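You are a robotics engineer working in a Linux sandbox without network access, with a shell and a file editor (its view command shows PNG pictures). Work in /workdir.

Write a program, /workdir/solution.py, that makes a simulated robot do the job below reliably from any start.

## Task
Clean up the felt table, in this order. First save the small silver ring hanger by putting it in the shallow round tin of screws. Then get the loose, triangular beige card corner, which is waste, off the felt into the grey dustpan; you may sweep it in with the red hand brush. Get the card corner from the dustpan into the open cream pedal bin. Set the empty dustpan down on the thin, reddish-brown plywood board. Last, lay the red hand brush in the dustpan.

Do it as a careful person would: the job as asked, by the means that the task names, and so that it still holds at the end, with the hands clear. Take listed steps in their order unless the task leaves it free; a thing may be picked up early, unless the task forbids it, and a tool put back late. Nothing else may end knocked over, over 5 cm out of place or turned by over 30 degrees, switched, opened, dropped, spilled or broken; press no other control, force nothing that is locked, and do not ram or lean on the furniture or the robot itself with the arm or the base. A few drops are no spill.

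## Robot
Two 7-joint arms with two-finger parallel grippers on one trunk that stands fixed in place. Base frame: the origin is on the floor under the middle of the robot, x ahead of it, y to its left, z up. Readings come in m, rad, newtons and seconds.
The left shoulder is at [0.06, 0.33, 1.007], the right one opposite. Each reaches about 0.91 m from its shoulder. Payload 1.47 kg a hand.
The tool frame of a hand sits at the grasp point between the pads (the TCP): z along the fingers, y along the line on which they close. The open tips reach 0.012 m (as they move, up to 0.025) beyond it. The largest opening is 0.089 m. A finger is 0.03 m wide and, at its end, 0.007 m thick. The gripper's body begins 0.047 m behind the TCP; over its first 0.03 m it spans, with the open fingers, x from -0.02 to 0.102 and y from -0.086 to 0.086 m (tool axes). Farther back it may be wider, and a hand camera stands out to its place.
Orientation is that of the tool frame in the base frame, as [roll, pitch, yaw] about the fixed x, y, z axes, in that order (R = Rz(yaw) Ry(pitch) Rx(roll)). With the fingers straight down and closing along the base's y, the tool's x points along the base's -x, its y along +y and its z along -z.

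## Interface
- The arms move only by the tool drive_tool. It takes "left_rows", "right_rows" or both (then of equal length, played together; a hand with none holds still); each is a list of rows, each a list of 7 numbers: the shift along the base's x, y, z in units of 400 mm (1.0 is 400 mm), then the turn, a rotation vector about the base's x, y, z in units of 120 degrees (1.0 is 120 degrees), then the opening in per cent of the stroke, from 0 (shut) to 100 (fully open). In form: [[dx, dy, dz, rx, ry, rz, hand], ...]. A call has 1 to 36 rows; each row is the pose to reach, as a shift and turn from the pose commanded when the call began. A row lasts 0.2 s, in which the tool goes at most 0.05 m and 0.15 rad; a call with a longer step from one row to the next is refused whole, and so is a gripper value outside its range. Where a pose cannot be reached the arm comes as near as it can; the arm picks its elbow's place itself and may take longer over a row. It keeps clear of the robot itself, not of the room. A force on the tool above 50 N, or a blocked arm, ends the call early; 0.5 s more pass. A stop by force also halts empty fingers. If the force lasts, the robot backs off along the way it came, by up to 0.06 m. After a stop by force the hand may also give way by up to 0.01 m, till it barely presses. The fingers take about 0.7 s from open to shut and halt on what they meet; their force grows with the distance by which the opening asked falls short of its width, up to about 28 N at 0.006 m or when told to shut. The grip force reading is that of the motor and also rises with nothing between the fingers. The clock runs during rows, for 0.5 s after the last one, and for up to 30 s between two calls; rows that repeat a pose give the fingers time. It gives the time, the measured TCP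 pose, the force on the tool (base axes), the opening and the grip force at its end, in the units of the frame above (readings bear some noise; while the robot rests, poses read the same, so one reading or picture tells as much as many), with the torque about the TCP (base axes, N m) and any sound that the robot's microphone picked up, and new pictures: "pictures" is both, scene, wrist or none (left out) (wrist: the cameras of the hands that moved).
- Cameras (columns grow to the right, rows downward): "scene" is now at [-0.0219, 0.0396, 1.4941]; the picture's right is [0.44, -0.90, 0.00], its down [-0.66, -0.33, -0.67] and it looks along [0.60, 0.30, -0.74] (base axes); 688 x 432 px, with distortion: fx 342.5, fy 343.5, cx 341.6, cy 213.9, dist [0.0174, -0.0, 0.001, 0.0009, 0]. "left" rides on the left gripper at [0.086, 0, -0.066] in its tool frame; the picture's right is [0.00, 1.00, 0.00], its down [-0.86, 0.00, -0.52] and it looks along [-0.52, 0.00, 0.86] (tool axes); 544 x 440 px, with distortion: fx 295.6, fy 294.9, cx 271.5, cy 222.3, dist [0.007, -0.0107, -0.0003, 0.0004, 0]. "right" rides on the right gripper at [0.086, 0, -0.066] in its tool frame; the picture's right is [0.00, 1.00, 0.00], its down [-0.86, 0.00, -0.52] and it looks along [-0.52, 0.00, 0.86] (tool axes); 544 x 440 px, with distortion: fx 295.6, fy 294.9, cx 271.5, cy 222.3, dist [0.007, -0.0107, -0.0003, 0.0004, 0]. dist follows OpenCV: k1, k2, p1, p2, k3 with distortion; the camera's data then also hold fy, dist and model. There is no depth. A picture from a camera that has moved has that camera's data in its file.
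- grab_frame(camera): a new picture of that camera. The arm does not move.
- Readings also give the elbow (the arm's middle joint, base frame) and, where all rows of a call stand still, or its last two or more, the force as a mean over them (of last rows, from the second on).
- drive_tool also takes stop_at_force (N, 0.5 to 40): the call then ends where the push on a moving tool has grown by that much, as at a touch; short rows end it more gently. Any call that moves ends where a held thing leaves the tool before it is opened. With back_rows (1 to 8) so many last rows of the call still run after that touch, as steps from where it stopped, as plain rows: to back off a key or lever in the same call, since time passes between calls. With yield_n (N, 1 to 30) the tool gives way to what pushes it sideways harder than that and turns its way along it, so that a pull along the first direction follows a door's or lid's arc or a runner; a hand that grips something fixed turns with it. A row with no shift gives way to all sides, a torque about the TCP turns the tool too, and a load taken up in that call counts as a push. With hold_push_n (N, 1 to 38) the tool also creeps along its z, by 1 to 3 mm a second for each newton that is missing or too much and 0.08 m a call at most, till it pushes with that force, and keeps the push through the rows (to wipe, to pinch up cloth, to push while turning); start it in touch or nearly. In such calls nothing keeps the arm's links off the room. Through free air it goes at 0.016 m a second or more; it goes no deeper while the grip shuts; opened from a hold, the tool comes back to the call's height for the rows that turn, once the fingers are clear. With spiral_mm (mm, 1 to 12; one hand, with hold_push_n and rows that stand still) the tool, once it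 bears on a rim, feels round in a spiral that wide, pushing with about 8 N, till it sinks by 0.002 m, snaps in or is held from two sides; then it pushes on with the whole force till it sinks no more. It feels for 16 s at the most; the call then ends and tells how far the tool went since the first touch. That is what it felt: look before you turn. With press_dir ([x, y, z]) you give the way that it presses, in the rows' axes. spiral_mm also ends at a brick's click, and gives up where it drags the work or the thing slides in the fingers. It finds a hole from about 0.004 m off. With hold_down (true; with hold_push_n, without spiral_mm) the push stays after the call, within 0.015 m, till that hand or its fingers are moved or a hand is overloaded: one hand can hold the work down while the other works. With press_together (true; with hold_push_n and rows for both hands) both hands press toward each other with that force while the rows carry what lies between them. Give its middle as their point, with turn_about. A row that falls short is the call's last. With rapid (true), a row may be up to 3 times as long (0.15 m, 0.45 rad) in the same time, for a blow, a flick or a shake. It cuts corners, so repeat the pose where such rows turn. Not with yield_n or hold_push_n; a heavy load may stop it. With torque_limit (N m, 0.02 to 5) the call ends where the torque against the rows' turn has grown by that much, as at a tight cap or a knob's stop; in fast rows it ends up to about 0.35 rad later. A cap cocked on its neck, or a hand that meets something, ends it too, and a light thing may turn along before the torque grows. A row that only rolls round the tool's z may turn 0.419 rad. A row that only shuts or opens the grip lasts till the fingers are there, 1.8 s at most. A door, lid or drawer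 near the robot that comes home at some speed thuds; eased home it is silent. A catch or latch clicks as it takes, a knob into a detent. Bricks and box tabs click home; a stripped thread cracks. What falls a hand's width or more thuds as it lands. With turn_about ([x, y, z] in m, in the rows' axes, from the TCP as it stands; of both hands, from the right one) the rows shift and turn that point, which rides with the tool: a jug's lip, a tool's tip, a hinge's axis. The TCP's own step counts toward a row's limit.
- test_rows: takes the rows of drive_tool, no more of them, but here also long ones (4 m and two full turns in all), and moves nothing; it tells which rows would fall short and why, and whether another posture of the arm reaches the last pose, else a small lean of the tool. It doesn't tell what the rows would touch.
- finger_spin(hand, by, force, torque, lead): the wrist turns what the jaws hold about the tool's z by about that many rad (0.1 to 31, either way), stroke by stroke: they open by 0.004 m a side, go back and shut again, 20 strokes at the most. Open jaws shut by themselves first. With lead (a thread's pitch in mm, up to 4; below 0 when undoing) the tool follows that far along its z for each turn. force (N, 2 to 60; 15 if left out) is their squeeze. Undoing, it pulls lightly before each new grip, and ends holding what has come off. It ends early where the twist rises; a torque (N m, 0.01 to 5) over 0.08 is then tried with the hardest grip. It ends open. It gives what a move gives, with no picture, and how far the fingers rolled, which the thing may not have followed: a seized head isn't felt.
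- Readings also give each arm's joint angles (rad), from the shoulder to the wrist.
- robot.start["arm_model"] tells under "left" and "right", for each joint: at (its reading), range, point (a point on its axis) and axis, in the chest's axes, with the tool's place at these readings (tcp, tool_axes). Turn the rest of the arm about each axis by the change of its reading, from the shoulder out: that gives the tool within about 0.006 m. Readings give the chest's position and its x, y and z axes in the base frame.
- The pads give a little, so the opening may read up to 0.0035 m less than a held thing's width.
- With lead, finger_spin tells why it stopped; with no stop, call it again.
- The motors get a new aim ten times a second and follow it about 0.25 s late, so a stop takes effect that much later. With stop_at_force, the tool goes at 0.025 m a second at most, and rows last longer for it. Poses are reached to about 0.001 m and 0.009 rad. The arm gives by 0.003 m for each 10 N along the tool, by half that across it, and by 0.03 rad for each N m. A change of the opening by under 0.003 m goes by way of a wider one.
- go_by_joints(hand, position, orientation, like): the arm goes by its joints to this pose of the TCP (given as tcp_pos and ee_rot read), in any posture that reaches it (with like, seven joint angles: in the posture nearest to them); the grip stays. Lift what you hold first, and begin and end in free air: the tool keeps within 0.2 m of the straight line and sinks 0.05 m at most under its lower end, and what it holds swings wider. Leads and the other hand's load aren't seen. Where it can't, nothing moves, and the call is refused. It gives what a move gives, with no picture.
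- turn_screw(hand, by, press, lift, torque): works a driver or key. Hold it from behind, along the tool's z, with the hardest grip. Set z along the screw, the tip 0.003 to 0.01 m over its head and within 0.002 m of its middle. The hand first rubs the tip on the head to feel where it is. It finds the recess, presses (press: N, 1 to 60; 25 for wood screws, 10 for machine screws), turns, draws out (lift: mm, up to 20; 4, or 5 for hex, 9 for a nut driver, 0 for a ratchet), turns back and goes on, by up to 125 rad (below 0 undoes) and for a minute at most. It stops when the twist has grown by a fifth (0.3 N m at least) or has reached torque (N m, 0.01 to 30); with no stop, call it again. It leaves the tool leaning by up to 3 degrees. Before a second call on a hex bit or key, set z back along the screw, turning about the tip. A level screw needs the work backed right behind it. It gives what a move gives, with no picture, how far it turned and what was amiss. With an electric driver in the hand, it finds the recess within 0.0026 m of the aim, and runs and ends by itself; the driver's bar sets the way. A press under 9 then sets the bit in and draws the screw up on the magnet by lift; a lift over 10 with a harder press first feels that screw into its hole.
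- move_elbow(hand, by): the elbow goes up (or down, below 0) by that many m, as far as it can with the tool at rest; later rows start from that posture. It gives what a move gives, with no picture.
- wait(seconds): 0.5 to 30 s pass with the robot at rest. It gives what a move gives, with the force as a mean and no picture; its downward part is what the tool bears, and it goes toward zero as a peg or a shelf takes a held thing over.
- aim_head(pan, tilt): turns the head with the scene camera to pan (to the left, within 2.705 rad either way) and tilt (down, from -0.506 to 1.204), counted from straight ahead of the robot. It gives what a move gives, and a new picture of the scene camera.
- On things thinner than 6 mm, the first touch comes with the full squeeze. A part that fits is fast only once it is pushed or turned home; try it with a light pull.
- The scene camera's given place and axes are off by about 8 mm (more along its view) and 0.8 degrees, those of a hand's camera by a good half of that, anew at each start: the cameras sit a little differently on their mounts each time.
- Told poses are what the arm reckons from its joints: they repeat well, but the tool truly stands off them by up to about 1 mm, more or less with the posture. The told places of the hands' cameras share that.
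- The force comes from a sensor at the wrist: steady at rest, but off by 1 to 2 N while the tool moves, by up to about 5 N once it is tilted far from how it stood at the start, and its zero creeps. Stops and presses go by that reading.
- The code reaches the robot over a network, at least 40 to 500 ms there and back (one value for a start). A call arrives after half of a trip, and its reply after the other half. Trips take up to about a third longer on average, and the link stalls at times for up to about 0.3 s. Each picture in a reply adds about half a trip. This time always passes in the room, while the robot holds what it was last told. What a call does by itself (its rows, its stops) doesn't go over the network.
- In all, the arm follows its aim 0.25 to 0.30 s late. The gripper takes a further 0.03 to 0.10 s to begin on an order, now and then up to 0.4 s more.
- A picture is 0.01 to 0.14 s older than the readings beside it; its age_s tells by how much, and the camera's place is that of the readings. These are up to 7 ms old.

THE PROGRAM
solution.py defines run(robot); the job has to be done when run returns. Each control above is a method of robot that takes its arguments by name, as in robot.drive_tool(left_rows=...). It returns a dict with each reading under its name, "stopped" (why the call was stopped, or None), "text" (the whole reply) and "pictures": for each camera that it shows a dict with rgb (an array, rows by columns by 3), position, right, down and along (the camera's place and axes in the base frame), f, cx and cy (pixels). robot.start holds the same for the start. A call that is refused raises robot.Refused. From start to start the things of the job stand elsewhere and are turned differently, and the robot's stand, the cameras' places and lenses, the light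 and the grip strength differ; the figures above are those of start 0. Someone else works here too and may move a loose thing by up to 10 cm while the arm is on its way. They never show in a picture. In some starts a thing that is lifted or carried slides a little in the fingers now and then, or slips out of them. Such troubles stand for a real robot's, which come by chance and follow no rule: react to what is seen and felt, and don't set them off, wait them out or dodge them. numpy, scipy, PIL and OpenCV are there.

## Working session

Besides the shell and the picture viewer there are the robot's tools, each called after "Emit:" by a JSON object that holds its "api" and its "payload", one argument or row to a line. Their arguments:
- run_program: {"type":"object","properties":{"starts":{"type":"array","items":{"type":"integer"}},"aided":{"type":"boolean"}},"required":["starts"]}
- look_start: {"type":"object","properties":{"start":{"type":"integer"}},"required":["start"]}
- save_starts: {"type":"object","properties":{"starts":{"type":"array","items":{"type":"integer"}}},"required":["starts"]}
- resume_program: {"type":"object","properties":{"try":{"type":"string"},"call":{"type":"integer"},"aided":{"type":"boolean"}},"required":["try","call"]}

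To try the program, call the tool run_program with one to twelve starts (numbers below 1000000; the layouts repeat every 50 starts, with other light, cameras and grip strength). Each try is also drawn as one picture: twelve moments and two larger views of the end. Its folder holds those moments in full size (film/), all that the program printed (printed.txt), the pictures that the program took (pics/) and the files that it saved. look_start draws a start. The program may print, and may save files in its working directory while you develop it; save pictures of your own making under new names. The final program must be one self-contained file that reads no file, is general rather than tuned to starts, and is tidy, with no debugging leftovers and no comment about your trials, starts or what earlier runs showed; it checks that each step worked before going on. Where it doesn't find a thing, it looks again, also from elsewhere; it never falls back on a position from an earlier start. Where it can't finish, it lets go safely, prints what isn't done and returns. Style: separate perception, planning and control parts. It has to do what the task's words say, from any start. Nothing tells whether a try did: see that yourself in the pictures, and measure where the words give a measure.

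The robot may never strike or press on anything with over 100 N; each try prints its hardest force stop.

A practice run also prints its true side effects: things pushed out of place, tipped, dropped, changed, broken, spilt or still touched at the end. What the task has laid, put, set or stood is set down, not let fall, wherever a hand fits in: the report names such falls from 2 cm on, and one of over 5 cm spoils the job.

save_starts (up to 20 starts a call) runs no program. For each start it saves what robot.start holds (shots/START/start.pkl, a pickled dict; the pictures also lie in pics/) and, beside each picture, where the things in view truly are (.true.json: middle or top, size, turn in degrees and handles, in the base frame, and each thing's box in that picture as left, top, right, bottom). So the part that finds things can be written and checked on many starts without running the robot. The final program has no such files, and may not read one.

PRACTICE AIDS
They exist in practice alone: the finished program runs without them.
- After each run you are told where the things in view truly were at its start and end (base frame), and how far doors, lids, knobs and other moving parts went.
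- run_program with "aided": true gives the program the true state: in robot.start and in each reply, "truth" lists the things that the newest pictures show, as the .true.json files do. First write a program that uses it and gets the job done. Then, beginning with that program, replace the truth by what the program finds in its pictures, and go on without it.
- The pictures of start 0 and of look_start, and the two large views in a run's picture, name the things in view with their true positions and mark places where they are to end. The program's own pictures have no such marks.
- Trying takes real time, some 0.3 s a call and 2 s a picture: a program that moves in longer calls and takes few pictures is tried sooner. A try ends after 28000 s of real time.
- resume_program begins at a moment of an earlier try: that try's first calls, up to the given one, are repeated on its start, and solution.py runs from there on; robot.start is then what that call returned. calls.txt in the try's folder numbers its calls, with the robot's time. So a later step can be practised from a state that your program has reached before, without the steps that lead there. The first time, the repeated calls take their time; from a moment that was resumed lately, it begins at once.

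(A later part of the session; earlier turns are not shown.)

```bash
cd /workdir; cat dev/src/35_fit*
```

```text
# ======================================================================================
# Perception: finding things by their outlines and colours
# ======================================================================================

# fill: the share of the outline that has the right colours; clear: the share of its surroundings
# that shows what should lie beneath; seen: the share of the thing that the best picture shows.
Sighting = namedtuple("Sighting", "thing score fill clear seen")

TABLE_GRID = ((0.1, -1.2), (1.2, 1.2))


def covers(thing, low, high, point):
    local = thing.pose.local(point)[:2]
    return bool((local > low).all() and (local < high).all())


def level_at(point, things):
    """The height of what a thing at this point rests on."""
    if "dustpan" in things and covers(things["dustpan"], *PAN_BODY, point):
        return things["dustpan"].pose.p[2] + PAN_FLOOR
    if "board" in things and covers(things["board"], -BOARD_HALF, BOARD_HALF, point):
        return TABLE + BOARD_TOP
    return TABLE


def resting(shape, x, y, yaw, others):
    """A thing at a place on the table, at the height of what lies there."""
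    if shape.name in ("board", "bin"):
        return Thing(shape, Pose.flat(x, y, yaw))
    return Thing(shape, Pose.flat(x, y, yaw, level_at(Pose.flat(x, y, yaw).place(shape.middle), others)))


class Backdrop:
    """What one picture would show without a certain thing, and where that thing would be hidden."""

    def __init__(self, view, shape, level, others):
        above = level + shape.highs[:, 2].max() / 3
        self.view, self.open = view, view.free & ~view.shadow(others.values(), above)
        self.match = view.likeness("felt")
        flat = [(pose.place(part.points), part.colour) for other, pose in others.values() for part in other.parts]
        for points, colour in sorted(flat, key=lambda entry: entry[0][:, 2].max()):
            if points[:, 2].max() <= above + 0.004:
                area = np.zeros(view.size, np.uint8)
                paint(area, view.outline(view.pose.local(points)), 1)
                self.match = np.where(area, view.likeness(colour), self.match)
        if shape is HANGER:
            self.match = self.match * (1 - view.likeness("mirror"))

    def evidence(self, colour):
        """How much each pixel speaks for a colour rather than for the backdrop, from -1 to 1."""
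        like = self.view.likeness(colour)
        return (like - np.maximum(self.match, 1 - like)) * self.open


class Window:
    """The part of a picture round a thing, scaled to suit the thing's size."""

    def __init__(self, backdrop, thing):
        self.backdrop, self.view, self.camera, self.shape = backdrop, backdrop.view, backdrop.view.pose, thing.shape
        radius, middle = self.shape.radius, thing.pose.place(self.shape.middle)
        self.rim = np.clip(0.3 * radius, 0.008, 0.02)
        low, high = self.shape.lows.min(0) - 0.03, self.shape.highs.max(0) + 0.03
        bounds = drum((0.24, 0), (0.24, high[2])) if self.shape is BIN else box(*np.ravel((low, high), "F"))
        span = self.view.outline(self.camera.local(thing.pose.place(bounds)))
        limits = np.array(self.view.size[::-1]) - 1
        self.low, high = np.clip([span.min(0), span.max(0)] if span is not None else np.zeros((2, 2)), 0, limits)
        self.depth = max(self.camera.local(middle)[2], 0.1)
        self.scale = min(self.depth / self.view.focal[0] / max(radius / 70, 0.0006), 3.0)
        self.size = tuple(((high - self.low) * self.scale).astype(int) + 1)
        self.colours = sorted({part.colour for part in self.shape.parts})
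        self.evidence = [self.cut(backdrop.evidence(colour)) for colour in self.colours]

    def cut(self, image):
        image = np.asarray(image, np.float32)
        to_image = np.column_stack([np.eye(2) / self.scale, self.low])
        return cv2.warpAffine(blur(image, 0.4 / self.scale) if self.scale < 0.7 else image, to_image, self.size,
                              flags=cv2.INTER_LINEAR | cv2.WARP_INVERSE_MAP)

    def labels(self, pose):
        """For each pixel, which of the thing's colours it would show: 1, 2, ..., or 0 for none."""
        seen_from = self.camera.inverse() @ pose
        labels = np.zeros(self.size[::-1], np.uint8)
        for k in np.argsort(-norm(seen_from.place(self.shape.lows + self.shape.highs) + seen_from.p)):
            points, colour = self.shape.parts[k]
            outline = self.view.outline(seen_from.place(points))
            if outline is not None:
                paint(labels, (outline - self.low) * self.scale, 1 + self.colours.index(colour))
        return labels

    def score(self, pose):
        """The evidence for a pose, in pixels of the picture."""
        labels = self.labels(pose)
        return sum(evidence[labels == k + 1].sum() for k, evidence in enumerate(self.evidence)) / self.scale ** 2

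    def tally(self, pose):
        """The pixels in sight within the outline and how many fit, and the same for a rim round it."""
        labels, in_sight = self.labels(pose), self.cut(self.backdrop.open) > 0.5
        fitting = 0.0
        for k, colour in enumerate(self.colours):
            fits = self.cut(self.view.likeness(colour)) if colour == "dark" else (self.evidence[k] + 1) / 2
            fitting += fits[(labels == k + 1) & in_sight].sum()
        rim = self.rim * self.view.focal[0] / self.depth * self.scale
        away = cv2.distanceTransform((labels == 0).astype(np.uint8), cv2.DIST_L2, 3)
        around = (away > 0.3 * rim) & (away < 1.3 * rim) & in_sight
        clear = self.cut(self.backdrop.match)[around].sum()
        return np.array([np.count_nonzero(labels * in_sight), fitting, around.sum(), clear]) / self.scale ** 2


class EdgeWindow:
    """A close picture of a large thing, judged by its edges."""

    OFFSETS = np.linspace(-0.012, 0.012, 25)
    BREADTH = 20

    def __init__(self, backdrop, thing):
        self.backdrop, self.view, self.camera = backdrop, backdrop.view, backdrop.view.pose
        self.edges = thing.shape.edges
        self.field = np.dstack([*self.view.edges, np.ones(self.view.size)]).astype(np.float32)
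        self.field *= grow(backdrop.open, -2)[..., None]

    def responses(self, pose):
        """For each edge, its pixels in sight and how many lie on a like edge at each sideways offset."""
        ends = (self.camera.inverse() @ pose).place(self.edges)
        ends = ends[ends[..., 2].min(1) > 0.06]
        if not len(ends):
            return np.zeros(1), np.zeros((1, len(self.OFFSETS)))
        first, last = self.view.pixels(ends[:, 0]), self.view.pixels(ends[:, 1])
        length = norm(last - first) + 1e-6
        nx, ny = ((last - first)[:, ::-1] * (1, -1) / length[:, None]).T
        sideways = np.stack([nx, ny], 1) * self.view.focal[0] / ends[..., 2].mean(1)[:, None]
        spots = np.linspace(first, last, 14)[1:-1, :, None] + sideways[:, None] * self.OFFSETS[:, None]
        spots = spots.reshape(12, -1, 2).astype(np.float32)
        found = cv2.remap(self.field, spots, None, cv2.INTER_LINEAR).mean(0).reshape(len(ends), -1, 3)
        alike = found[..., 0] * (nx * nx - ny * ny)[:, None] + found[..., 1] * (2 * nx * ny)[:, None]
        return length * found[:, len(self.OFFSETS) // 2, 2], length[:, None] * np.maximum(alike, 0)

    def score(self, pose):
        return self.BREADTH * (self.responses(pose)[1] * (1 - abs(self.OFFSETS) / 0.012)).max(1).sum()

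    def tally(self, pose):
        in_sight, alike = self.responses(pose)
        total, met = in_sight.sum(), alike[:, abs(self.OFFSETS) < 0.0025].max(1).sum()
        return self.BREADTH * np.array([total, min(total, 0.3 * total + met), total, total])


def by_edges(shape, view):
    return view.close and len(shape.edges) > 0


def share_in_sight(backdrop, thing):
    points = thing.pose.place(0.8 * thing.shape.skin + 0.2 * thing.shape.middle)
    return float(backdrop.view.sample(backdrop.open, points[None]).mean())


def fit(thing, backdrops, others, anchor=None):
    """Move and turn a thing till its outline fits the pictures best; None if they do not show it.

    Where the pictures leave it open, the thing keeps to the anchor, its last known pose.
    """
    shape, level = thing.shape, thing.pose.p[2]
    windows = [(EdgeWindow if by_edges(shape, backdrop.view) else Window)(backdrop, thing)
               for backdrop in backdrops if share_in_sight(backdrop, thing) > 0.1]
    if not windows:
        return None
    arm = 0.6 * norm(shape.corners[:, :2]).max()
    area = sum(window.tally(thing.pose)[0] for window in windows)

    def score(state):
        pose = Pose.flat(state[0], state[1], state[2] / arm, level)
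        off = [*(pose.p - anchor.p)[:2], arm * wrap(pose.yaw - anchor.yaw)] if anchor else 0
        return sum(window.score(pose) for window in windows) - area * np.minimum(np.abs(off), 0.03).sum()

    state, axes = np.array([*thing.pose.p[:2], thing.pose.yaw * arm]), rot_z(thing.pose.yaw).T
    if shape is BIN:
        state = climb(score, state, 0.012, axes[:2])
        state = max((state + (0, 0, yaw * arm) for yaw in wrap(turns(18))), key=score)
    state = climb(score, state, min(0.012, 0.25 * shape.radius), axes[:2] if shape is TIN else axes)
    found = resting(shape, state[0], state[1], state[2] / arm, others)
    inside, fitting, around, clear = sum(window.tally(found.pose) for window in windows)
    seen = max(share_in_sight(window.backdrop, found) for window in windows)
    return Sighting(found, score(state), fitting / max(inside, 20), clear / max(around, 20), seen)


def climb(score, state, step, axes):
    """A local maximum, found by trial steps that shrink."""
    best = score(state)
    for _ in range(60):
        before = state
        for axis in axes:
            for trial in (state + step * axis, state - step * axis):
                value = score(trial)
                if value > best:
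                    best, state = value, trial
                    break
        if state is before:
            step /= 2
            if step < 0.0003:
                break
        elif score(2 * state - before) > best:
            state = 2 * state - before
            best = score(state)
    return state


def rough_places(shape, backdrops, others, bounds, count):
    """The places within reach where the pictures, laid flat, best match the thing's plan."""
    backdrops = [backdrop for backdrop in backdrops if not by_edges(shape, backdrop.view)]
    if not backdrops:
        return
    cell = np.clip(shape.radius / 14, 0.002, 0.012)
    grid = Grid(*bounds, cell)
    half = int(norm(shape.corners[:, :2]).max() / cell) + 10
    layers = {}
    for part, low, high in zip(shape.parts, shape.lows[:, 2], shape.highs[:, 2]):
        if part.colour != "dark":
            layers.setdefault((part.colour, round((0.8 * low + 0.2 * high) / 0.02) * 0.02), []).append(part)
    maps = {(colour, z): flat_map(backdrops, [b.evidence(colour) for b in backdrops], grid.points(TABLE + z))
            for colour, z in layers}
    clutter = flat_map(backdrops, [(1 - b.match) * b.open for b in backdrops], grid.points(TABLE))
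    clutter_weight = 0 if shape is BIN else 0.7 if shape.radius > 0.1 else 2.0
    yaws = turns(1 if shape is TIN else 12 if shape.radius < 0.03 else 24)
    scores = np.zeros((len(yaws), *grid.shape), np.float32)
    for score, yaw in zip(scores, yaws):
        whole = np.zeros((2 * half + 1,) * 2, bool)
        for key, parts in layers.items():
            plan = np.zeros(whole.shape, np.uint8)
            for part in parts:
                paint(plan, (part.points @ rot_z(yaw).T)[:, 1::-1] / cell + half, 1)
            score += correlate(maps[key], plan)
            whole |= plan > 0
        rim = grow(whole, 8 if shape.radius < 0.1 else 5) & ~grow(whole, 3)
        score -= correlate(clutter, rim * clutter_weight * whole.sum() / rim.sum())
    reach = np.minimum(*(norm(grid.points(TABLE) - shoulder) for shoulder in SHOULDER.values()))
    best = scores.max(0) * (reach < (1.1 if shape.name in ("brush", "board") else 0.93))
    for _ in range(count):
        row, col = np.unravel_index(best.argmax(), best.shape)
        if best[row, col] <= 0:
            return
        yield resting(shape, *grid.point(row, col, TABLE)[:2], yaws[scores[:, row, col].argmax()], others)
        cv2.circle(best, (int(col), int(row)), int(np.clip(shape.radius, 0.03, 0.08) / cell), 0, -1)


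def correlate(image, kernel):
    return cv2.filter2D(image, -1, kernel.astype(np.float32), borderType=cv2.BORDER_CONSTANT)


def flat_map(backdrops, images, points):
    """The mean of some pictures' values at a raster of points; the nearer pictures count more."""
    total, weight = 0.0, 0.05
    for backdrop, image in zip(backdrops, images):
        near = 1 / np.maximum(norm(points - backdrop.view.pose.p), 0.3) ** 2
        total = total + near * backdrop.view.sample(image, points)
        weight = weight + near * backdrop.view.sample(backdrop.open, points)
    return (total / weight).astype(np.float32)


def hanger_in_tin(view, tin):
    """How well the hanger's outline matches the edges within the tin in a close picture, up to 1."""
    cell, half = 0.0007, 30
    points = Grid(tin.pose.p - TIN_RADIUS, tin.pose.p + TIN_RADIUS, cell).points(tin.pose.p[2] + 0.005)
    off_middle = norm((points - tin.pose.p)[..., :2])
    inside = (off_middle < TIN_RADIUS - 0.006) * (view.sample(grow(view.free, -2), points) > 0.99)
    edges = [field * inside for field in edge_field(view.sample(view.colour[0], points), 0.012)]
    best = 0.0
    for yaw, pitch in product(turns(36), (0, 0.4, 0.8)):
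        plan = np.zeros((2 * half + 1,) * 2, np.uint8)
        for part in HANGER.parts:
            paint(plan, (part.points @ (rot_z(yaw) @ rot_y(pitch)).T)[:, 1::-1] / cell + half, 1)
        wanted = edge_field(plan, 0.2)
        score = sum(correlate(field, kernel) for field, kernel in zip(edges, wanted)) / np.hypot(*wanted).sum()
        best = max(best, score[off_middle < TIN_RADIUS - 0.012].max())
    return best


def card_in_bin(view, bin_):
    """The area of the largest beige patch on the bin's floor, in a picture taken from above."""
    cell = 0.002
    points = Grid(bin_.pose.p - BIN_RADIUS, bin_.pose.p + BIN_RADIUS, cell).points(TABLE + 0.04)
    at_mouth = points + (view.pose.p - points) * (BIN_HEIGHT - 0.04) / (view.pose.p[2] - TABLE - 0.04)
    inside = np.maximum(*(norm((p - bin_.pose.p)[..., :2]) for p in (points, at_mouth))) < BIN_RADIUS - 0.012
    inside &= view.sample(view.free, points) > 0.99
    if not inside.any():
        return 0.0
    light, red, yellow = (blur(view.sample(channel, points), 1.5) for channel in view.colour)
    beige = inside & (red + yellow > np.median((red + yellow)[inside]) + 0.12) & (light > np.median(light[inside]) + 0.1)
    areas = cv2.connectedComponentsWithStats(grow(grow(beige, -2), 2).astype(np.uint8))[2][1:, cv2.CC_STAT_AREA]
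    return areas.max(initial=0) * cell ** 2


def table_front(views, things):
    """The table's front edge: the level direction from it across the table, and its offset that way."""
    grid = Grid((-0.1, -1.0), (0.8, 1.0), 0.005)
    points, rise = grid.points(TABLE), 0.0
    for view in views:
        in_sight = grow(view.sample(view.free & ~view.shadow(things.values(), 0), points) > 0.99, -3)
        felt = blur(view.sample(view.felt, points), 1.0)
        rise = rise + np.stack([cv2.Sobel(felt, cv2.CV_32F, k, 1 - k) * in_sight for k in (0, 1)], -1)
    edge = norm(rise) > 0.5
    points, rise = points[edge][:, :2], rise[edge]
    best = (-np.inf, None, None)
    for across in map(heading, np.radians(np.arange(-70, 70.1, 0.5))):
        votes, offsets = np.histogram(points @ across[:2], np.arange(-0.1, 0.55, 0.005), weights=rise @ across[:2])
        votes = np.convolve(votes, (1, 2, 1), "same")
        best = max(best, (votes.max(), across, offsets[votes.argmax()]), key=lambda entry: entry[0])
    return best[1:]


def find_frame(views, things, front):
    """The face of the big gold frame that leans at the table's end; None if its foot is not seen."""
    (across, edge), bin_ = front, things["bin"].pose.p
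    points = Grid(*TABLE_GRID, 0.005).points(TABLE)
    gold = np.zeros(points.shape[:2], bool)
    for view in views:
        seen = view.sample(view.likeness("gold") * (view.free & ~view.shadow(things.values(), 0)), points) > 0.4
        gold |= grow(grow(seen, -1), 1)
    points = points[gold & (points @ across > edge + 0.03) & (points @ across < edge + 0.85)]
    gaps = []
    for side in (1, -1):
        beyond = np.sort((points - bin_) @ np.cross(UP, across) * side)
        gaps += [(gap, side) for gap in beyond[beyond > 0.1][20:21] if gap < 0.55]
    if not gaps:
        return None
    gap, side = min(gaps)
    outward = side * np.cross(UP, across)
    normal = outward * np.cos(FRAME_LEAN) - UP * np.sin(FRAME_LEAN)
    return Wall(normal, (bin_ + (gap - 0.015) * outward) @ normal)
```

```bash
cd /workdir; cat dev/src/40_eyes*
```

```text
# ======================================================================================
# Perception: keeping track of the table
# ======================================================================================

# The least fill, clear and seen with which a sighting counts.
LEAST = {"bin": (.80, .00, .35), "dustpan": (.80, .65, .45), "board": (.78, .58, .30), "card": (.70, .76, .60),
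         "tin": (.73, .78, .70), "brush": (.62, .45, .45), "hanger": (.62, .88, .80)}
# How much less is needed of a thing that is seen about where it is known to be.
LENIENCY = np.array([.10, .22, .22])


def middle_of(thing):
    return thing.pose.place(thing.shape.middle)


def shows_well(view, thing):
    """Whether a camera is near enough to a thing, and looks down on it steeply enough."""
    ray = view.pose.p - thing.pose.p
    return norm(ray) < 35 * thing.shape.radius and ray[2] > 0.55 * norm(ray)


class Eyes:
    """Takes pictures and keeps the places of the things up to date.

    A thing is doubted while its place is only a guess.
    """

    CELLS = Grid(*TABLE_GRID, 0.02)

    def __init__(self, arms):
        self.arms, self.cameras = arms, Cameras()
        self.things, self.doubted = {}, set()
        self.front, self.walls = None, []
        self.bare = np.zeros(self.CELLS.shape, bool)

    def knows(self, name):
        return name in self.things and name not in self.doubted

    def expect(self, shape, pose):
        """Note where a thing should have come to rest."""
        x, y, _ = pose.place(shape.middle) - rot_z(pose.yaw) @ shape.middle
        self.things[shape.name] = resting(shape, x, y, pose.yaw, self.others(shape.name))
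        self.doubted.add(shape.name)

    def others(self, name):
        """The things that lie on the table for sure, all but one."""
        held = self.arms.load and self.arms.load.shape.name
        return {key: thing for key, thing in self.things.items() if key not in (name, held, *self.doubted)}

    def view(self, camera, picture):
        centres, radii = self.arms.balls()
        view = View(camera, picture, self.cameras, (centres, 1.1 * radii), self.others(None).values(),
                    self.arms.carried())
        self.cameras.add(view)
        return view

    def start_views(self):
        return [self.view(camera, picture) for camera, picture in self.arms.robot.start["pictures"].items()]

    def from_hand(self, hand):
        return self.view(hand, self.arms.call("grab_frame", camera=hand)["pictures"][hand])

    def from_head(self, point):
        ray = point - HEAD
        tilt = np.clip(np.arctan2(-ray[2], norm(ray[:2])), -0.5, 1.2)
        reply = self.arms.call("aim_head", pan=float(bearing(ray)), tilt=float(tilt))
        return self.view("scene", reply["pictures"]["scene"])

    def backdrops(self, thing, views):
        return [Backdrop(view, thing.shape, thing.pose.p[2], self.others(thing.shape.name)) for view in views]

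    def share_seen(self, name, views):
        thing = self.things[name]
        return max(share_in_sight(backdrop, thing) for backdrop in self.backdrops(thing, views))

    def counts(self, sighting):
        """Whether a sighting is good enough to be taken for the thing."""
        shape, known = sighting.thing.shape, self.things.get(sighting.thing.shape.name)
        in_place = known and norm(middle_of(sighting.thing) - middle_of(known)) < 0.015 + 0.1 * shape.radius
        return (np.array(sighting[2:]) >= LEAST[shape.name] - LENIENCY * bool(in_place)).all()

    def sightings(self, name, views, bounds):
        """The fits of a thing, on any of its sides, to the likeliest places within some bounds."""
        known, others = self.things.get(name), self.others(name)
        for shape in STANCES[name] if known else STANCES[name][:1]:
            backdrops = self.backdrops(Thing(shape, known.pose if known else Pose.flat(0, 0, 0)), views)
            anchor = known.pose if known and known.shape is shape else None
            starts = list(rough_places(shape, backdrops, others, bounds, 4 if bounds is TABLE_GRID else 2))
            for start in starts + [known] * bool(anchor):
                sighting = fit(start, backdrops, others, anchor)
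                if sighting and self.counts(sighting):
                    yield sighting._replace(score=sighting.score * (1.0 if anchor or not known else 0.9))

    def find(self, name, views, everywhere=True):
        """Look for a thing in some pictures, first about its last place; True if it is found."""
        areas = [TABLE_GRID] * everywhere
        if name in self.things:
            middle, reach = middle_of(self.things[name]), 0.13 + self.things[name].shape.radius
            areas.insert(0, (middle - reach, middle + reach))
        for bounds in areas:
            best = max(self.sightings(name, views, bounds), key=lambda sighting: sighting.score, default=None)
            if best:
                self.things[name] = best.thing
                self.doubted.discard(name)
                return True
        return False

    def review(self, views, but=None):
        """Catch up with any thing that the pictures show to have moved."""
        for name, thing in self.others(but).items():
            backdrops = self.backdrops(thing, [view for view in views if shows_well(view, thing)])
            if not backdrops or max(share_in_sight(backdrop, thing) for backdrop in backdrops) < max(0.6, LEAST[name][2]):
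                continue
            sighting = fit(thing, backdrops, self.others(name), thing.pose)
            if sighting and (np.array(sighting[2:]) >= LEAST[name]).all():
                self.things[name] = sighting.thing
            elif not (sighting and self.counts(sighting)) and not self.find(name, views, everywhere=False):
                self.doubted.add(name)

    def check(self, hand, name):
        """Measure a thing again from close by; False if it should be in sight but is not found."""
        views = [self.from_hand(hand)]
        if self.things[name].shape.radius > 0.2 and self.share_seen(name, views) < 0.6:
            views.append(self.from_head(middle_of(self.things[name])))
        found = self.find(name, views, everywhere=False)
        self.review(views, but=name)
        self.map_room(views)
        if not found and self.share_seen(name, views) > max(0.5, LEAST[name][2]):
            self.doubted.add(name)
        return self.knows(name)

    def map_room(self, views):
        """Note the table's edge, the frame at its end, and where the felt is bare."""
        things = self.others(None)
        self.front = self.front or table_front(views, things)
        frame = "bin" in things and find_frame(views, things, self.front)
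        if frame and (not self.walls or -0.04 < frame.offset - self.walls[0].offset < 0):
            self.walls = [frame]
        for view in views:
            shown = self.shows(view, 1.3)
            self.bare[shown] = view.sample(grow(view.felt, -2), self.CELLS.points(TABLE))[shown] > 0.9

    def shows(self, view, farthest):
        """The cells of the table that a picture shows from no farther than a distance."""
        points = self.CELLS.points(TABLE)
        in_sight = grow(view.free & ~view.shadow(self.others(None).values(), TABLE + 0.012), -3)
        return (view.sample(in_sight, points) > 0.99) & (norm(points - view.pose.p) < farthest)

    def table_cells(self):
        """The cells of the table on which a thing may lie within reach."""
        points = self.CELLS.points(TABLE + 0.01)
        across, edge = self.front
        cells = np.minimum(*(norm(points - shoulder) for shoulder in SHOULDER.values())) < 1.0
        cells &= (points @ across > edge) & (norm(points - self.things["bin"].pose.p) > BIN_RADIUS)
        for wall in self.walls:
            cells &= points @ wall.normal < wall.offset
        return cells
```

```bash
cd /workdir; cat dev/src/50_plan*; cat dev/src/55_goals*
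```

```text
# ======================================================================================
# Planning: free space and paths
# ======================================================================================



LINK_MARGIN = 0.008
TRAVEL_MARGIN = 0.03
CLUTTER_HEIGHT = 0.045
GRAZE = 0.003
AMPLE = 0.08


def pair_gaps(a, a_radii, b, b_radii):
    """The gaps between every ball of one set and every ball of another."""
    square = ((a * a).sum(-1)[..., :, None] + (b * b).sum(-1)[..., None, :]
              - 2 * a @ np.swapaxes(b, -1, -2))
    return np.sqrt(np.maximum(square, 0)) - a_radii[:, None] - b_radii


def polyline(corners, step=0.03, turn_step=0.12):
    """Evenly spaced poses along a chain of poses, both ends included."""
    return corners[:1] + [pose for a, b in zip(corners, corners[1:])
                          for pose in line_of_poses(a, b, step, turn_step)]


class Room:
    """What one arm, with its opening and its load, has to keep clear of."""

    def __init__(self, hand, things, walls, other_arm, opening, load=None):
        self.hand, self.things, self.walls, self.load = hand, things, walls, load
        self.other_arm = other_arm
        self.hand_balls = self.tool_balls = hand_balls(opening)
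        if load:
            skin = load.pose.place(load.shape.skin)
            self.tool_balls = np.vstack([self.hand_balls, np.column_stack([skin, np.zeros(len(skin))])])

    def distance(self, points, floor=TABLE):
        flat = points.reshape(-1, 3)
        off_mast = flat - HEAD
        off_mast[:, 2] = np.maximum(off_mast[:, 2], 0)
        least = np.minimum.reduce([flat[:, 2] - floor, norm(off_mast) - 0.05, norm(flat - HEAD) - 0.14]
                                  + [wall.offset - flat @ wall.normal for wall in self.walls])
        for shape, pose in self.things:
            local = pose.local(flat)
            near = box_distance(local, shape.lows.min(0), shape.highs.max(0)) < 0.07 + AMPLE
            least[near] = np.minimum(least[near], shape.distance(local[near]))
        return least.reshape(points.shape[:-1])

    def tool_gaps(self, poses):
        """The free space round each ball of the hand and its load, at each of some tool poses."""
        centres = np.array([pose.place(self.tool_balls[:, :3]) for pose in poses])
        return self.distance(centres) - self.tool_balls[:, 3]

    def tool_fits(self, poses, taking):
        """Whether the tool is free all along a line; a thing to be taken may touch what it lies by."""
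        gaps = self.tool_gaps(poses)
        if taking:
            load = slice(len(self.hand_balls), None)
            gaps[:, load] -= np.clip(gaps[0, load].min(), -0.012, 0)
        return gaps.min() > -GRAZE

    def arm_clearance(self, joints, floor=TABLE):
        """The free space round the arm's links, and between the tool and the robot."""
        centres, radii, link = arm_balls(self.hand, joints, self.tool_balls)
        gaps = pair_gaps(centres, radii, *self.other_arm).min(-1) - 0.05
        links = (link > 0) & (link < 6)
        gaps[..., links] = np.minimum(gaps[..., links], self.distance(centres[..., links, :], floor)
                                      - radii[links] - LINK_MARGIN)
        for near, far in ((link <= 1, link >= 4), ((link == 2) | (link == 3), link == 6)):
            own = pair_gaps(centres[..., far, :], radii[far], centres[..., near, :], radii[near])
            gaps[..., far] = np.minimum(gaps[..., far], own.min(-1) + 0.005)
        return np.minimum(gaps[..., link > 0].min(-1), AMPLE)

    def travel_clearance(self, joints):
        """The free space on a move by the joints, above any clutter and with a large load level."""
        floor = TABLE + CLUTTER_HEIGHT
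        tcp, axes = tool_pose(self.hand, joints)
        centres = tcp[..., None, :] + self.tool_balls[:, :3] @ np.swapaxes(axes, -1, -2)
        clearance = np.minimum(self.arm_clearance(joints, floor),
                               (self.distance(centres, floor) - self.tool_balls[:, 3]).min(-1))
        if self.load and self.load.shape.radius > 0.1:
            clearance = np.minimum(clearance, 0.5 * ((axes @ self.load.pose.R)[..., 2, 2] - 0.75))
        return clearance

    def along(self, joints, poses):
        """The arm's clearance along a line of poses from each of some postures, and where each ends.

        The clearance is below zero for a posture in which the line cannot be followed.
        """
        track, miss = follow(self.hand, joints, poses)
        followed = (miss < 0.002) & (joint_room(track).min(1) > 0.1)
        return np.where(followed, self.arm_clearance(track).min(1), -1.0), track[:, -1]


class Router:
    """Finds a path in joint space between two postures."""

    def __init__(self, room, start, goal, margin, barred, rng):
        self.room, self.margin, self.barred, self.rng = room, margin, barred, rng
        self.ends = np.array([start, goal])
        self.end_clearance = room.travel_clearance(self.ends)

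    def slack(self, joints):
        """Clearance beyond what is needed; less is needed close to a cramped end of the path."""
        from_ends = abs(joints[:, None] - self.ends).max(-1)
        need = (self.end_clearance - 0.004 + 0.03 * from_ends).min(1)
        slack = self.room.travel_clearance(joints) - np.minimum(need, self.margin)
        for posture in self.barred:
            slack[abs(joints - posture).max(1) < np.minimum(0.4, from_ends.min(1))] = -1
        return slack

    def free(self, a, b):
        way = np.linspace(a, b, int(abs(b - a).sum() / 0.08) + 3)
        return self.slack(way[2::6]).min() > 0 and self.slack(way).min() > 0

    def samples(self, count, spread):
        start, goal = self.ends
        joints = start + self.rng.random((count, 1)) * (goal - start)
        scale = spread * self.rng.random((count, 1)) * [1.0, 0.8, 1.0, 0.8, 0.7, 0.7, 0.4]
        joints = joints + self.rng.normal(size=(count, 7)) * scale
        tcp, axes = tool_pose(self.room.hand, joints)
        joints = joints[(joint_room(joints) > 0.3) & (joints[:, 3] > 0.65) & (tcp[:, 0] > 0.05) & (axes[:, 2, 2] < 0)]
        return joints[self.slack(joints) > 0.01]

    def path(self):
        """The postures to pass, the goal last; None if no path is found."""
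        start, goal = self.ends
        if self.free(start, goal):
            return [goal]
        trees = [[(start, None)], [(goal, None)]]
        for spread in (0.7, 1.2, 1.2, 1.8, 1.8):
            nodes = self.samples(250, spread)
            for node in nodes[np.argsort(norm(nodes - start) + norm(nodes - goal))][:70]:
                links = [self.attach(tree, node) for tree in trees]
                if all(links):
                    return self.shortened(self.branch(links[0])[::-1] + self.branch(links[1])[1:])
        return None

    def attach(self, tree, node):
        nearest = sorted(tree[1:], key=lambda entry: norm(entry[0] - node))[:2]
        for parent in [tree[0]] + nearest:
            if self.free(parent[0], node):
                tree.append((node, parent))
                return tree[-1]
        return None

    @staticmethod
    def branch(entry):
        nodes = []
        while entry:
            node, entry = entry
            nodes.append(node)
        return nodes

    def shortened(self, nodes):
        kept, at = [], 0
        while at < len(nodes) - 1:
            at = next((k for k in range(len(nodes) - 1, at + 1, -1) if self.free(nodes[at], nodes[k])), at + 1)
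            kept.append(nodes[at])
        return kept


# ======================================================================================
# Planning: taking and setting down
# ======================================================================================

# The tool's pose in the thing's frame.
Grasp = namedtuple("Grasp", "pose width opening cost")
# A line into a tool pose, with the postures in which it can be entered and what each costs.
Access = namedtuple("Access", "line entries costs")
Goal = namedtuple("Goal", "pose cost")
# One end of a transfer: the line and the posture chosen for it.
Visit = namedtuple("Visit", "line entry")
Transfer = namedtuple("Transfer", "hand shape grasp pick goal cost")

FINGER_ROOM = 0.026
LIFT = 0.115
HOVER = 0.04


@lru_cache(maxsize=None)
def grasps_of(shape):
    """The ways to take a thing, the surest first."""
    found = []
    lean_cost = 0.6 if shape.radius > 0.06 else 4 if shape.radius > 0.03 else 30
    for point, width, cost, rolls in shape.grips:
        for lean, roll, flip in product(np.radians(shape.leans), np.radians(rolls), (0, np.pi)):
            opening = np.clip(width + min(width, FINGER_ROOM) + 0.02 * abs(roll), 0.03, FULL_OPENING)
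            balls, tips = hand_balls(opening), box(-.015, .015, -opening / 2, opening / 2, 0, tip_reach(width))
            axes = rot_x(roll) @ rot_z(flip) @ FINGERS_DOWN @ rot_y(lean)
            lowest = shape.floor - (tips @ axes[2]).min()
            tcp = point - np.clip((point[2] - lowest) / axes[2, 2], 0.006, 0.02) * axes[:, 2]
            pose = Pose(np.append(tcp[:2], max(tcp[2], lowest)), axes)
            if (shape.distance(pose.place(balls[:, :3])) - balls[:, 3]).min() > -0.002:
                extra = lean_cost * lean ** 2 + (0.4 + 1.5 * abs(roll) if roll else 0)
                found.append(Grasp(pose, width, opening, cost + extra))
    return sorted(found, key=lambda grasp: grasp.cost)


def hover_line(line, loaded):
    """The poses from the outer end of a line to just short of its inner end.

    A load goes straight down; an empty hand moves square to the line on which its jaws shut.
    """
    jaws = line[-1].R[:, 1]
    if loaded or abs(jaws[2]) < 0.1:
        return line[:-1] + [line[-1].raised(HOVER)]
    hover = line[-1].shifted((HOVER + 0.01) * unit(UP - jaws[2] * jaws))
    return [line[0], hover.raised(0.03), hover]


def spread_out(joints, count):
    """The first postures of a list that differ clearly from each other."""
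    kept = []
    for posture in joints:
        if len(kept) < count and all(abs(posture - other).max() > 0.25 for other in kept):
            kept.append(posture)
    return np.array(kept)


def cramp_cost(clearance):
    return 1.5 * np.clip(1 - clearance / 0.045, 0, 1) ** 2


def travel_cost(start, end):
    return 0.08 * (abs(end - start) * [1, 1, 1, 1, 1, 1, 0.4]).sum(-1)


def posture_cost(hand, joints):
    """Dislikes joints near their stops, and an elbow that is low or behind the shoulder."""
    elbow = link_frames(hand, joints)[2][0] - SHOULDER[hand]
    return (2.0 * np.maximum(0.5 - joint_room(joints), 0) + 1.0 * np.maximum(0.15 - elbow[..., 2], 0)
            + 2.0 * np.maximum(-elbow[..., 0], 0))


def other_hand(hand):
    return HANDS[hand == "left"]


class Planner:
    """Chooses hands, grasps and postures for a given state of the table and the arms."""

    def __init__(self, things, walls, joints):
        self.things, self.walls, self.joints = things, walls, joints

    def room(self, hand, opening, load=None, other_yields=False):
        """The room for one arm; the other arm counts as it stands, unless it will make way."""
        other = other_hand(hand)
        centres, radii, link = arm_balls(other, self.joints[other], np.vstack([PALM_BALLS, (0, 0, -.03, .09)]))
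        other_arm = (centres[link == 0], radii[link == 0] + 0.03) if other_yields else (centres, radii)
        things = [thing for name, thing in self.things.items() if not (load and name == load.shape.name)]
        return Room(hand, things, self.walls, other_arm, opening, load)

    def ways_out(self, hand, pose):
        """Lines on which the tool may leave a pose, with what each costs."""
        inward = unit((SHOULDER[hand] - pose.p) * [1, 1, 0])
        off_bin = unit((pose.p - self.things["bin"].pose.p) * [1, 1, 0])
        round_bin = np.cross(UP, inward) * np.sign(np.cross(UP, inward) @ off_bin)
        yield [pose, pose.raised(LIFT)], 0.0
        for side in (0.06 * inward, 0.07 * round_bin, 0.05 * inward + 0.12 * round_bin):
            yield [pose, pose.raised(0.045), pose.raised(LIFT).shifted(side)], 0.1 + norm(side)

    def access(self, room, pose, taking=False):
        """The best line to a tool pose; None if the pose is out of reach."""
        hand = room.hand
        if norm(pose.p - SHOULDER[hand]) > 0.906:
            return None
        joints = postures(hand, pose)
        if not len(joints) or not room.tool_fits([pose], taking):
            return None
        joints = joints[::len(joints) // 90 + 1]
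        clear = room.arm_clearance(joints)
        rank = np.argsort(posture_cost(hand, joints) + cramp_cost(clear))
        joints = spread_out(joints[rank[clear[rank] > 0]], 10)
        best = None
        for corners, cost in self.ways_out(hand, pose) if len(joints) else ():
            if not room.tool_fits(polyline(corners, 0.015), taking):
                continue
            clear, entries = room.along(joints, polyline(corners, 0.04))
            at_entry = room.travel_clearance(entries)
            ok = (clear > 0) & (joint_room(entries) > 0.22) & (at_entry > 0.003)
            costs = cost + posture_cost(hand, entries) + cramp_cost(clear) + cramp_cost(at_entry)
            if ok.any() and (best is None or costs[ok].min() < best.costs.min()):
                best = Access(corners[::-1], entries[ok], costs[ok])
            if ok.any() and np.minimum(clear, at_entry)[ok].max() > 0.03:
                break
        return best

    def best_goal(self, room, goals, starts, start_costs, limit=np.inf):
        """The cheapest goal for the room's load: cost, goal, the start posture's index, visit."""
        best, reached = None, 0
        for goal in goals:
            if goal.cost + start_costs.min() + 0.2 > limit or reached >= 20:
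                break
            way = self.access(room, goal.pose @ room.load.pose.inverse())
            if way:
                reached += 1
                total = start_costs[:, None] + way.costs + goal.cost + travel_cost(starts[:, None], way.entries)
                i, j = np.unravel_index(total.argmin(), total.shape)
                if total[i, j] < limit:
                    limit, best = total[i, j], (total[i, j], goal, i, Visit(way.line, way.entries[j]))
        return best

    def transfer(self, thing, goals, limit=np.inf):
        """The best way for one hand to take a thing to one of its goals; None if there is none."""
        best = None
        for grasp, hand in product(grasps_of(thing.shape), HANDS):
            if grasp.cost + goals[0].cost + 0.4 > limit:
                break
            room = self.room(hand, grasp.opening, Load(thing.shape, grasp.pose.inverse()), True)
            way = self.access(room, thing.pose @ grasp.pose, taking=True)
            if way:
                costs = grasp.cost + way.costs + 0.5 * travel_cost(self.joints[hand], way.entries)
                found = self.best_goal(room, goals, way.entries, costs, limit)
                if found:
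                    limit, goal, i, _ = found
                    best = Transfer(hand, thing.shape, grasp, Visit(way.line, way.entries[i]), goal, limit)
        return best

    def relay(self, thing, goals, spots, limit):
        """A transfer to one of some spots from which a second one reaches the goals."""
        spots = list(spots)
        for _ in range(8):
            first = self.transfer(thing, spots, limit - 1.5) if spots else None
            if not first:
                return None
            moved = Thing(thing.shape, first.goal.pose)
            later = Planner({**self.things, thing.shape.name: moved}, self.walls, self.joints)
            if later.transfer(moved, goals, min(limit - first.cost, goals[0].cost + 5)):
                return first
            spots = [spot for spot in spots if norm(spot.pose.p - moved.pose.p) > 0.07
                     or abs(wrap(spot.pose.yaw - moved.pose.yaw)) > 0.7]
        return None

    def rest(self, hand):
        """A posture in which an arm is drawn in, high and well to its own side."""
        room, side = self.room(hand, FULL_OPENING), 1 if hand == "left" else -1
        best = (np.inf, None)
        for angle, radius, height in product((1.0, 0.5, 0.0), (0.2, 0.28), (1.25, 1.38)):
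            place = SHOULDER[hand] * [1, 1, 0] + radius * heading(side * angle) + height * UP
            for yaw in side * angle + turns(4):
                joints = postures(hand, Pose(place, rot_z(yaw) @ FINGERS_DOWN), 16)
                if len(joints):
                    costs = (0.6 * (1 - angle) + posture_cost(hand, joints) + travel_cost(self.joints[hand], joints)
                             + 3 * cramp_cost(room.travel_clearance(joints) - 0.02))
                    best = min(best, (costs.min(), joints[costs.argmin()]), key=lambda entry: entry[0])
        return best[1]


# ======================================================================================
# Planning: where things are to go
# ======================================================================================

def by_cost(goals):
    return sorted(goals, key=lambda goal: goal.cost)


def tilted_goals(shape, middles, tilts, tilt_cost):
    """Goals that bring the middle of a thing to given points, at any turn and some tilt."""
    goals = []
    for (middle, cost), tilt in product(middles, np.radians(tilts)):
        for toward, yaw in product(turns(8), turns(6)) if tilt else product([0], turns(12)):
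            axes = rot_z(toward) @ rot_y(tilt) @ rot_z(yaw - toward)
            place = middle + 0.5 * shape.radius * np.sin(tilt) * UP - axes @ shape.middle
            goals.append(Goal(Pose(place, axes), cost + tilt_cost * tilt ** 2))
    return by_cost(goals)


def goals_in_tin(shape, tin):
    """Poses of the hanger just above the screws."""
    return tilted_goals(shape, [(tin.pose.place((0, 0, 0.0125 + shape.middle[2])), 0)], (0, 15), 8.0)


def goals_in_bin(shape, bin_):
    """Poses of the card in the bin's mouth, on the side away from the lid."""
    spots = [(0, -0.025, -0.03, 0), (0, -0.03, 0.015, 0.5)]
    middles = [(bin_.pose.place((x, y, BIN_HEIGHT + z)), cost) for x, y, z, cost in spots]
    return tilted_goals(shape, middles, (0, 25, 50, 70), 0.5)


def card_goals_in_pan(shape, pan):
    spots = [(0.05, 0, 0), (0.075, 0, 0.3), (0.06, 0.04, 0.4), (0.06, -0.04, 0.4)]
    middles = [(pan.pose.place((x, y, PAN_FLOOR + shape.middle[2])), cost) for x, y, cost in spots]
    return tilted_goals(shape, middles, (0,), 0)


def goals_on_board(shape, board):
    """Poses of the dustpan with its whole body on the board, the nearer to the middle the better."""
    goals = []
    body = box(*PAN_BODY.T.ravel(), 0, 0)
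    for yaw in turns(24):
        spread = (body @ rot_z(yaw).T)[:, :2]
        low, high = -BOARD_HALF - spread.min(0) + 0.008, BOARD_HALF - spread.max(0) - 0.008
        if (low > high + 0.002).any():
            continue
        inset = np.minimum(0.012, (high - low) / 2)
        ideal = np.clip(0, low + inset, high - inset)
        places = [np.clip(ideal + step, low, high) for step in [0, *ring(0.035, 0, 6)[:, :2]]]
        for place in np.unique(np.round(places, 3), axis=0):
            pose = Pose.flat(*place, yaw, BOARD_TOP)
            overhang = max(0, (abs(pose.place(shape.corners)[:, :2]) - BOARD_HALF).max())
            edge = np.minimum(place - low, high - place).min()
            goals.append(Goal(board.pose @ pose, 12 * norm(place) + 8 * overhang + 40 * max(0, 0.012 - edge)))
    return by_cost(goals)


@lru_cache(maxsize=None)
def brush_places(shape):
    """Poses in the pan's frame with the brush's head on the floor, clear of the walls and the handle."""
    points = np.vstack([np.linspace(part.points[:, None], part.points[None], 11).reshape(-1, 3)
                        for part in shape.parts])
    points = np.unique(np.round(points / 0.004) * 0.004, axis=0)
    goals = []
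    for yaw in turns(24):
        turned, head = (p @ rot_z(yaw).T + PAN_FLOOR * UP for p in (points, shape.parts[2].points))
        fitting = []
        for x, y in product(np.arange(0.02, 0.111, 0.015), np.arange(-0.06, 0.061, 0.015)):
            place = (x, y, 0) - rot_z(yaw) @ (shape.middle * [1, 1, 0])
            low, high = (head + place).min(0), (head + place).max(0)
            room = min(low[0] + 0.034, 0.16 - high[0], low[1] + 0.1185, 0.1185 - high[1])
            if room > 0.009:
                cost = 12 * np.hypot(x - 0.04, y) + 50 * max(0, 0.02 - room) + 10 * max(0, high[0] - 0.128)
                fitting.append(Goal(Pose.flat(*place[:2], yaw, PAN_FLOOR), cost))
        clear = (goal for goal in by_cost(fitting) if box_distance(
            (turned + goal.pose.p * [1, 1, 0])[:, None], PAN.lows[2:], PAN.highs[2:]).min() > 0.003)
        goals += islice(clear, 2)
    return by_cost(goals)


def brush_goals_in_pan(shape, pan):
    return [Goal(pan.pose @ goal.pose, goal.cost) for goal in brush_places(shape)]
```

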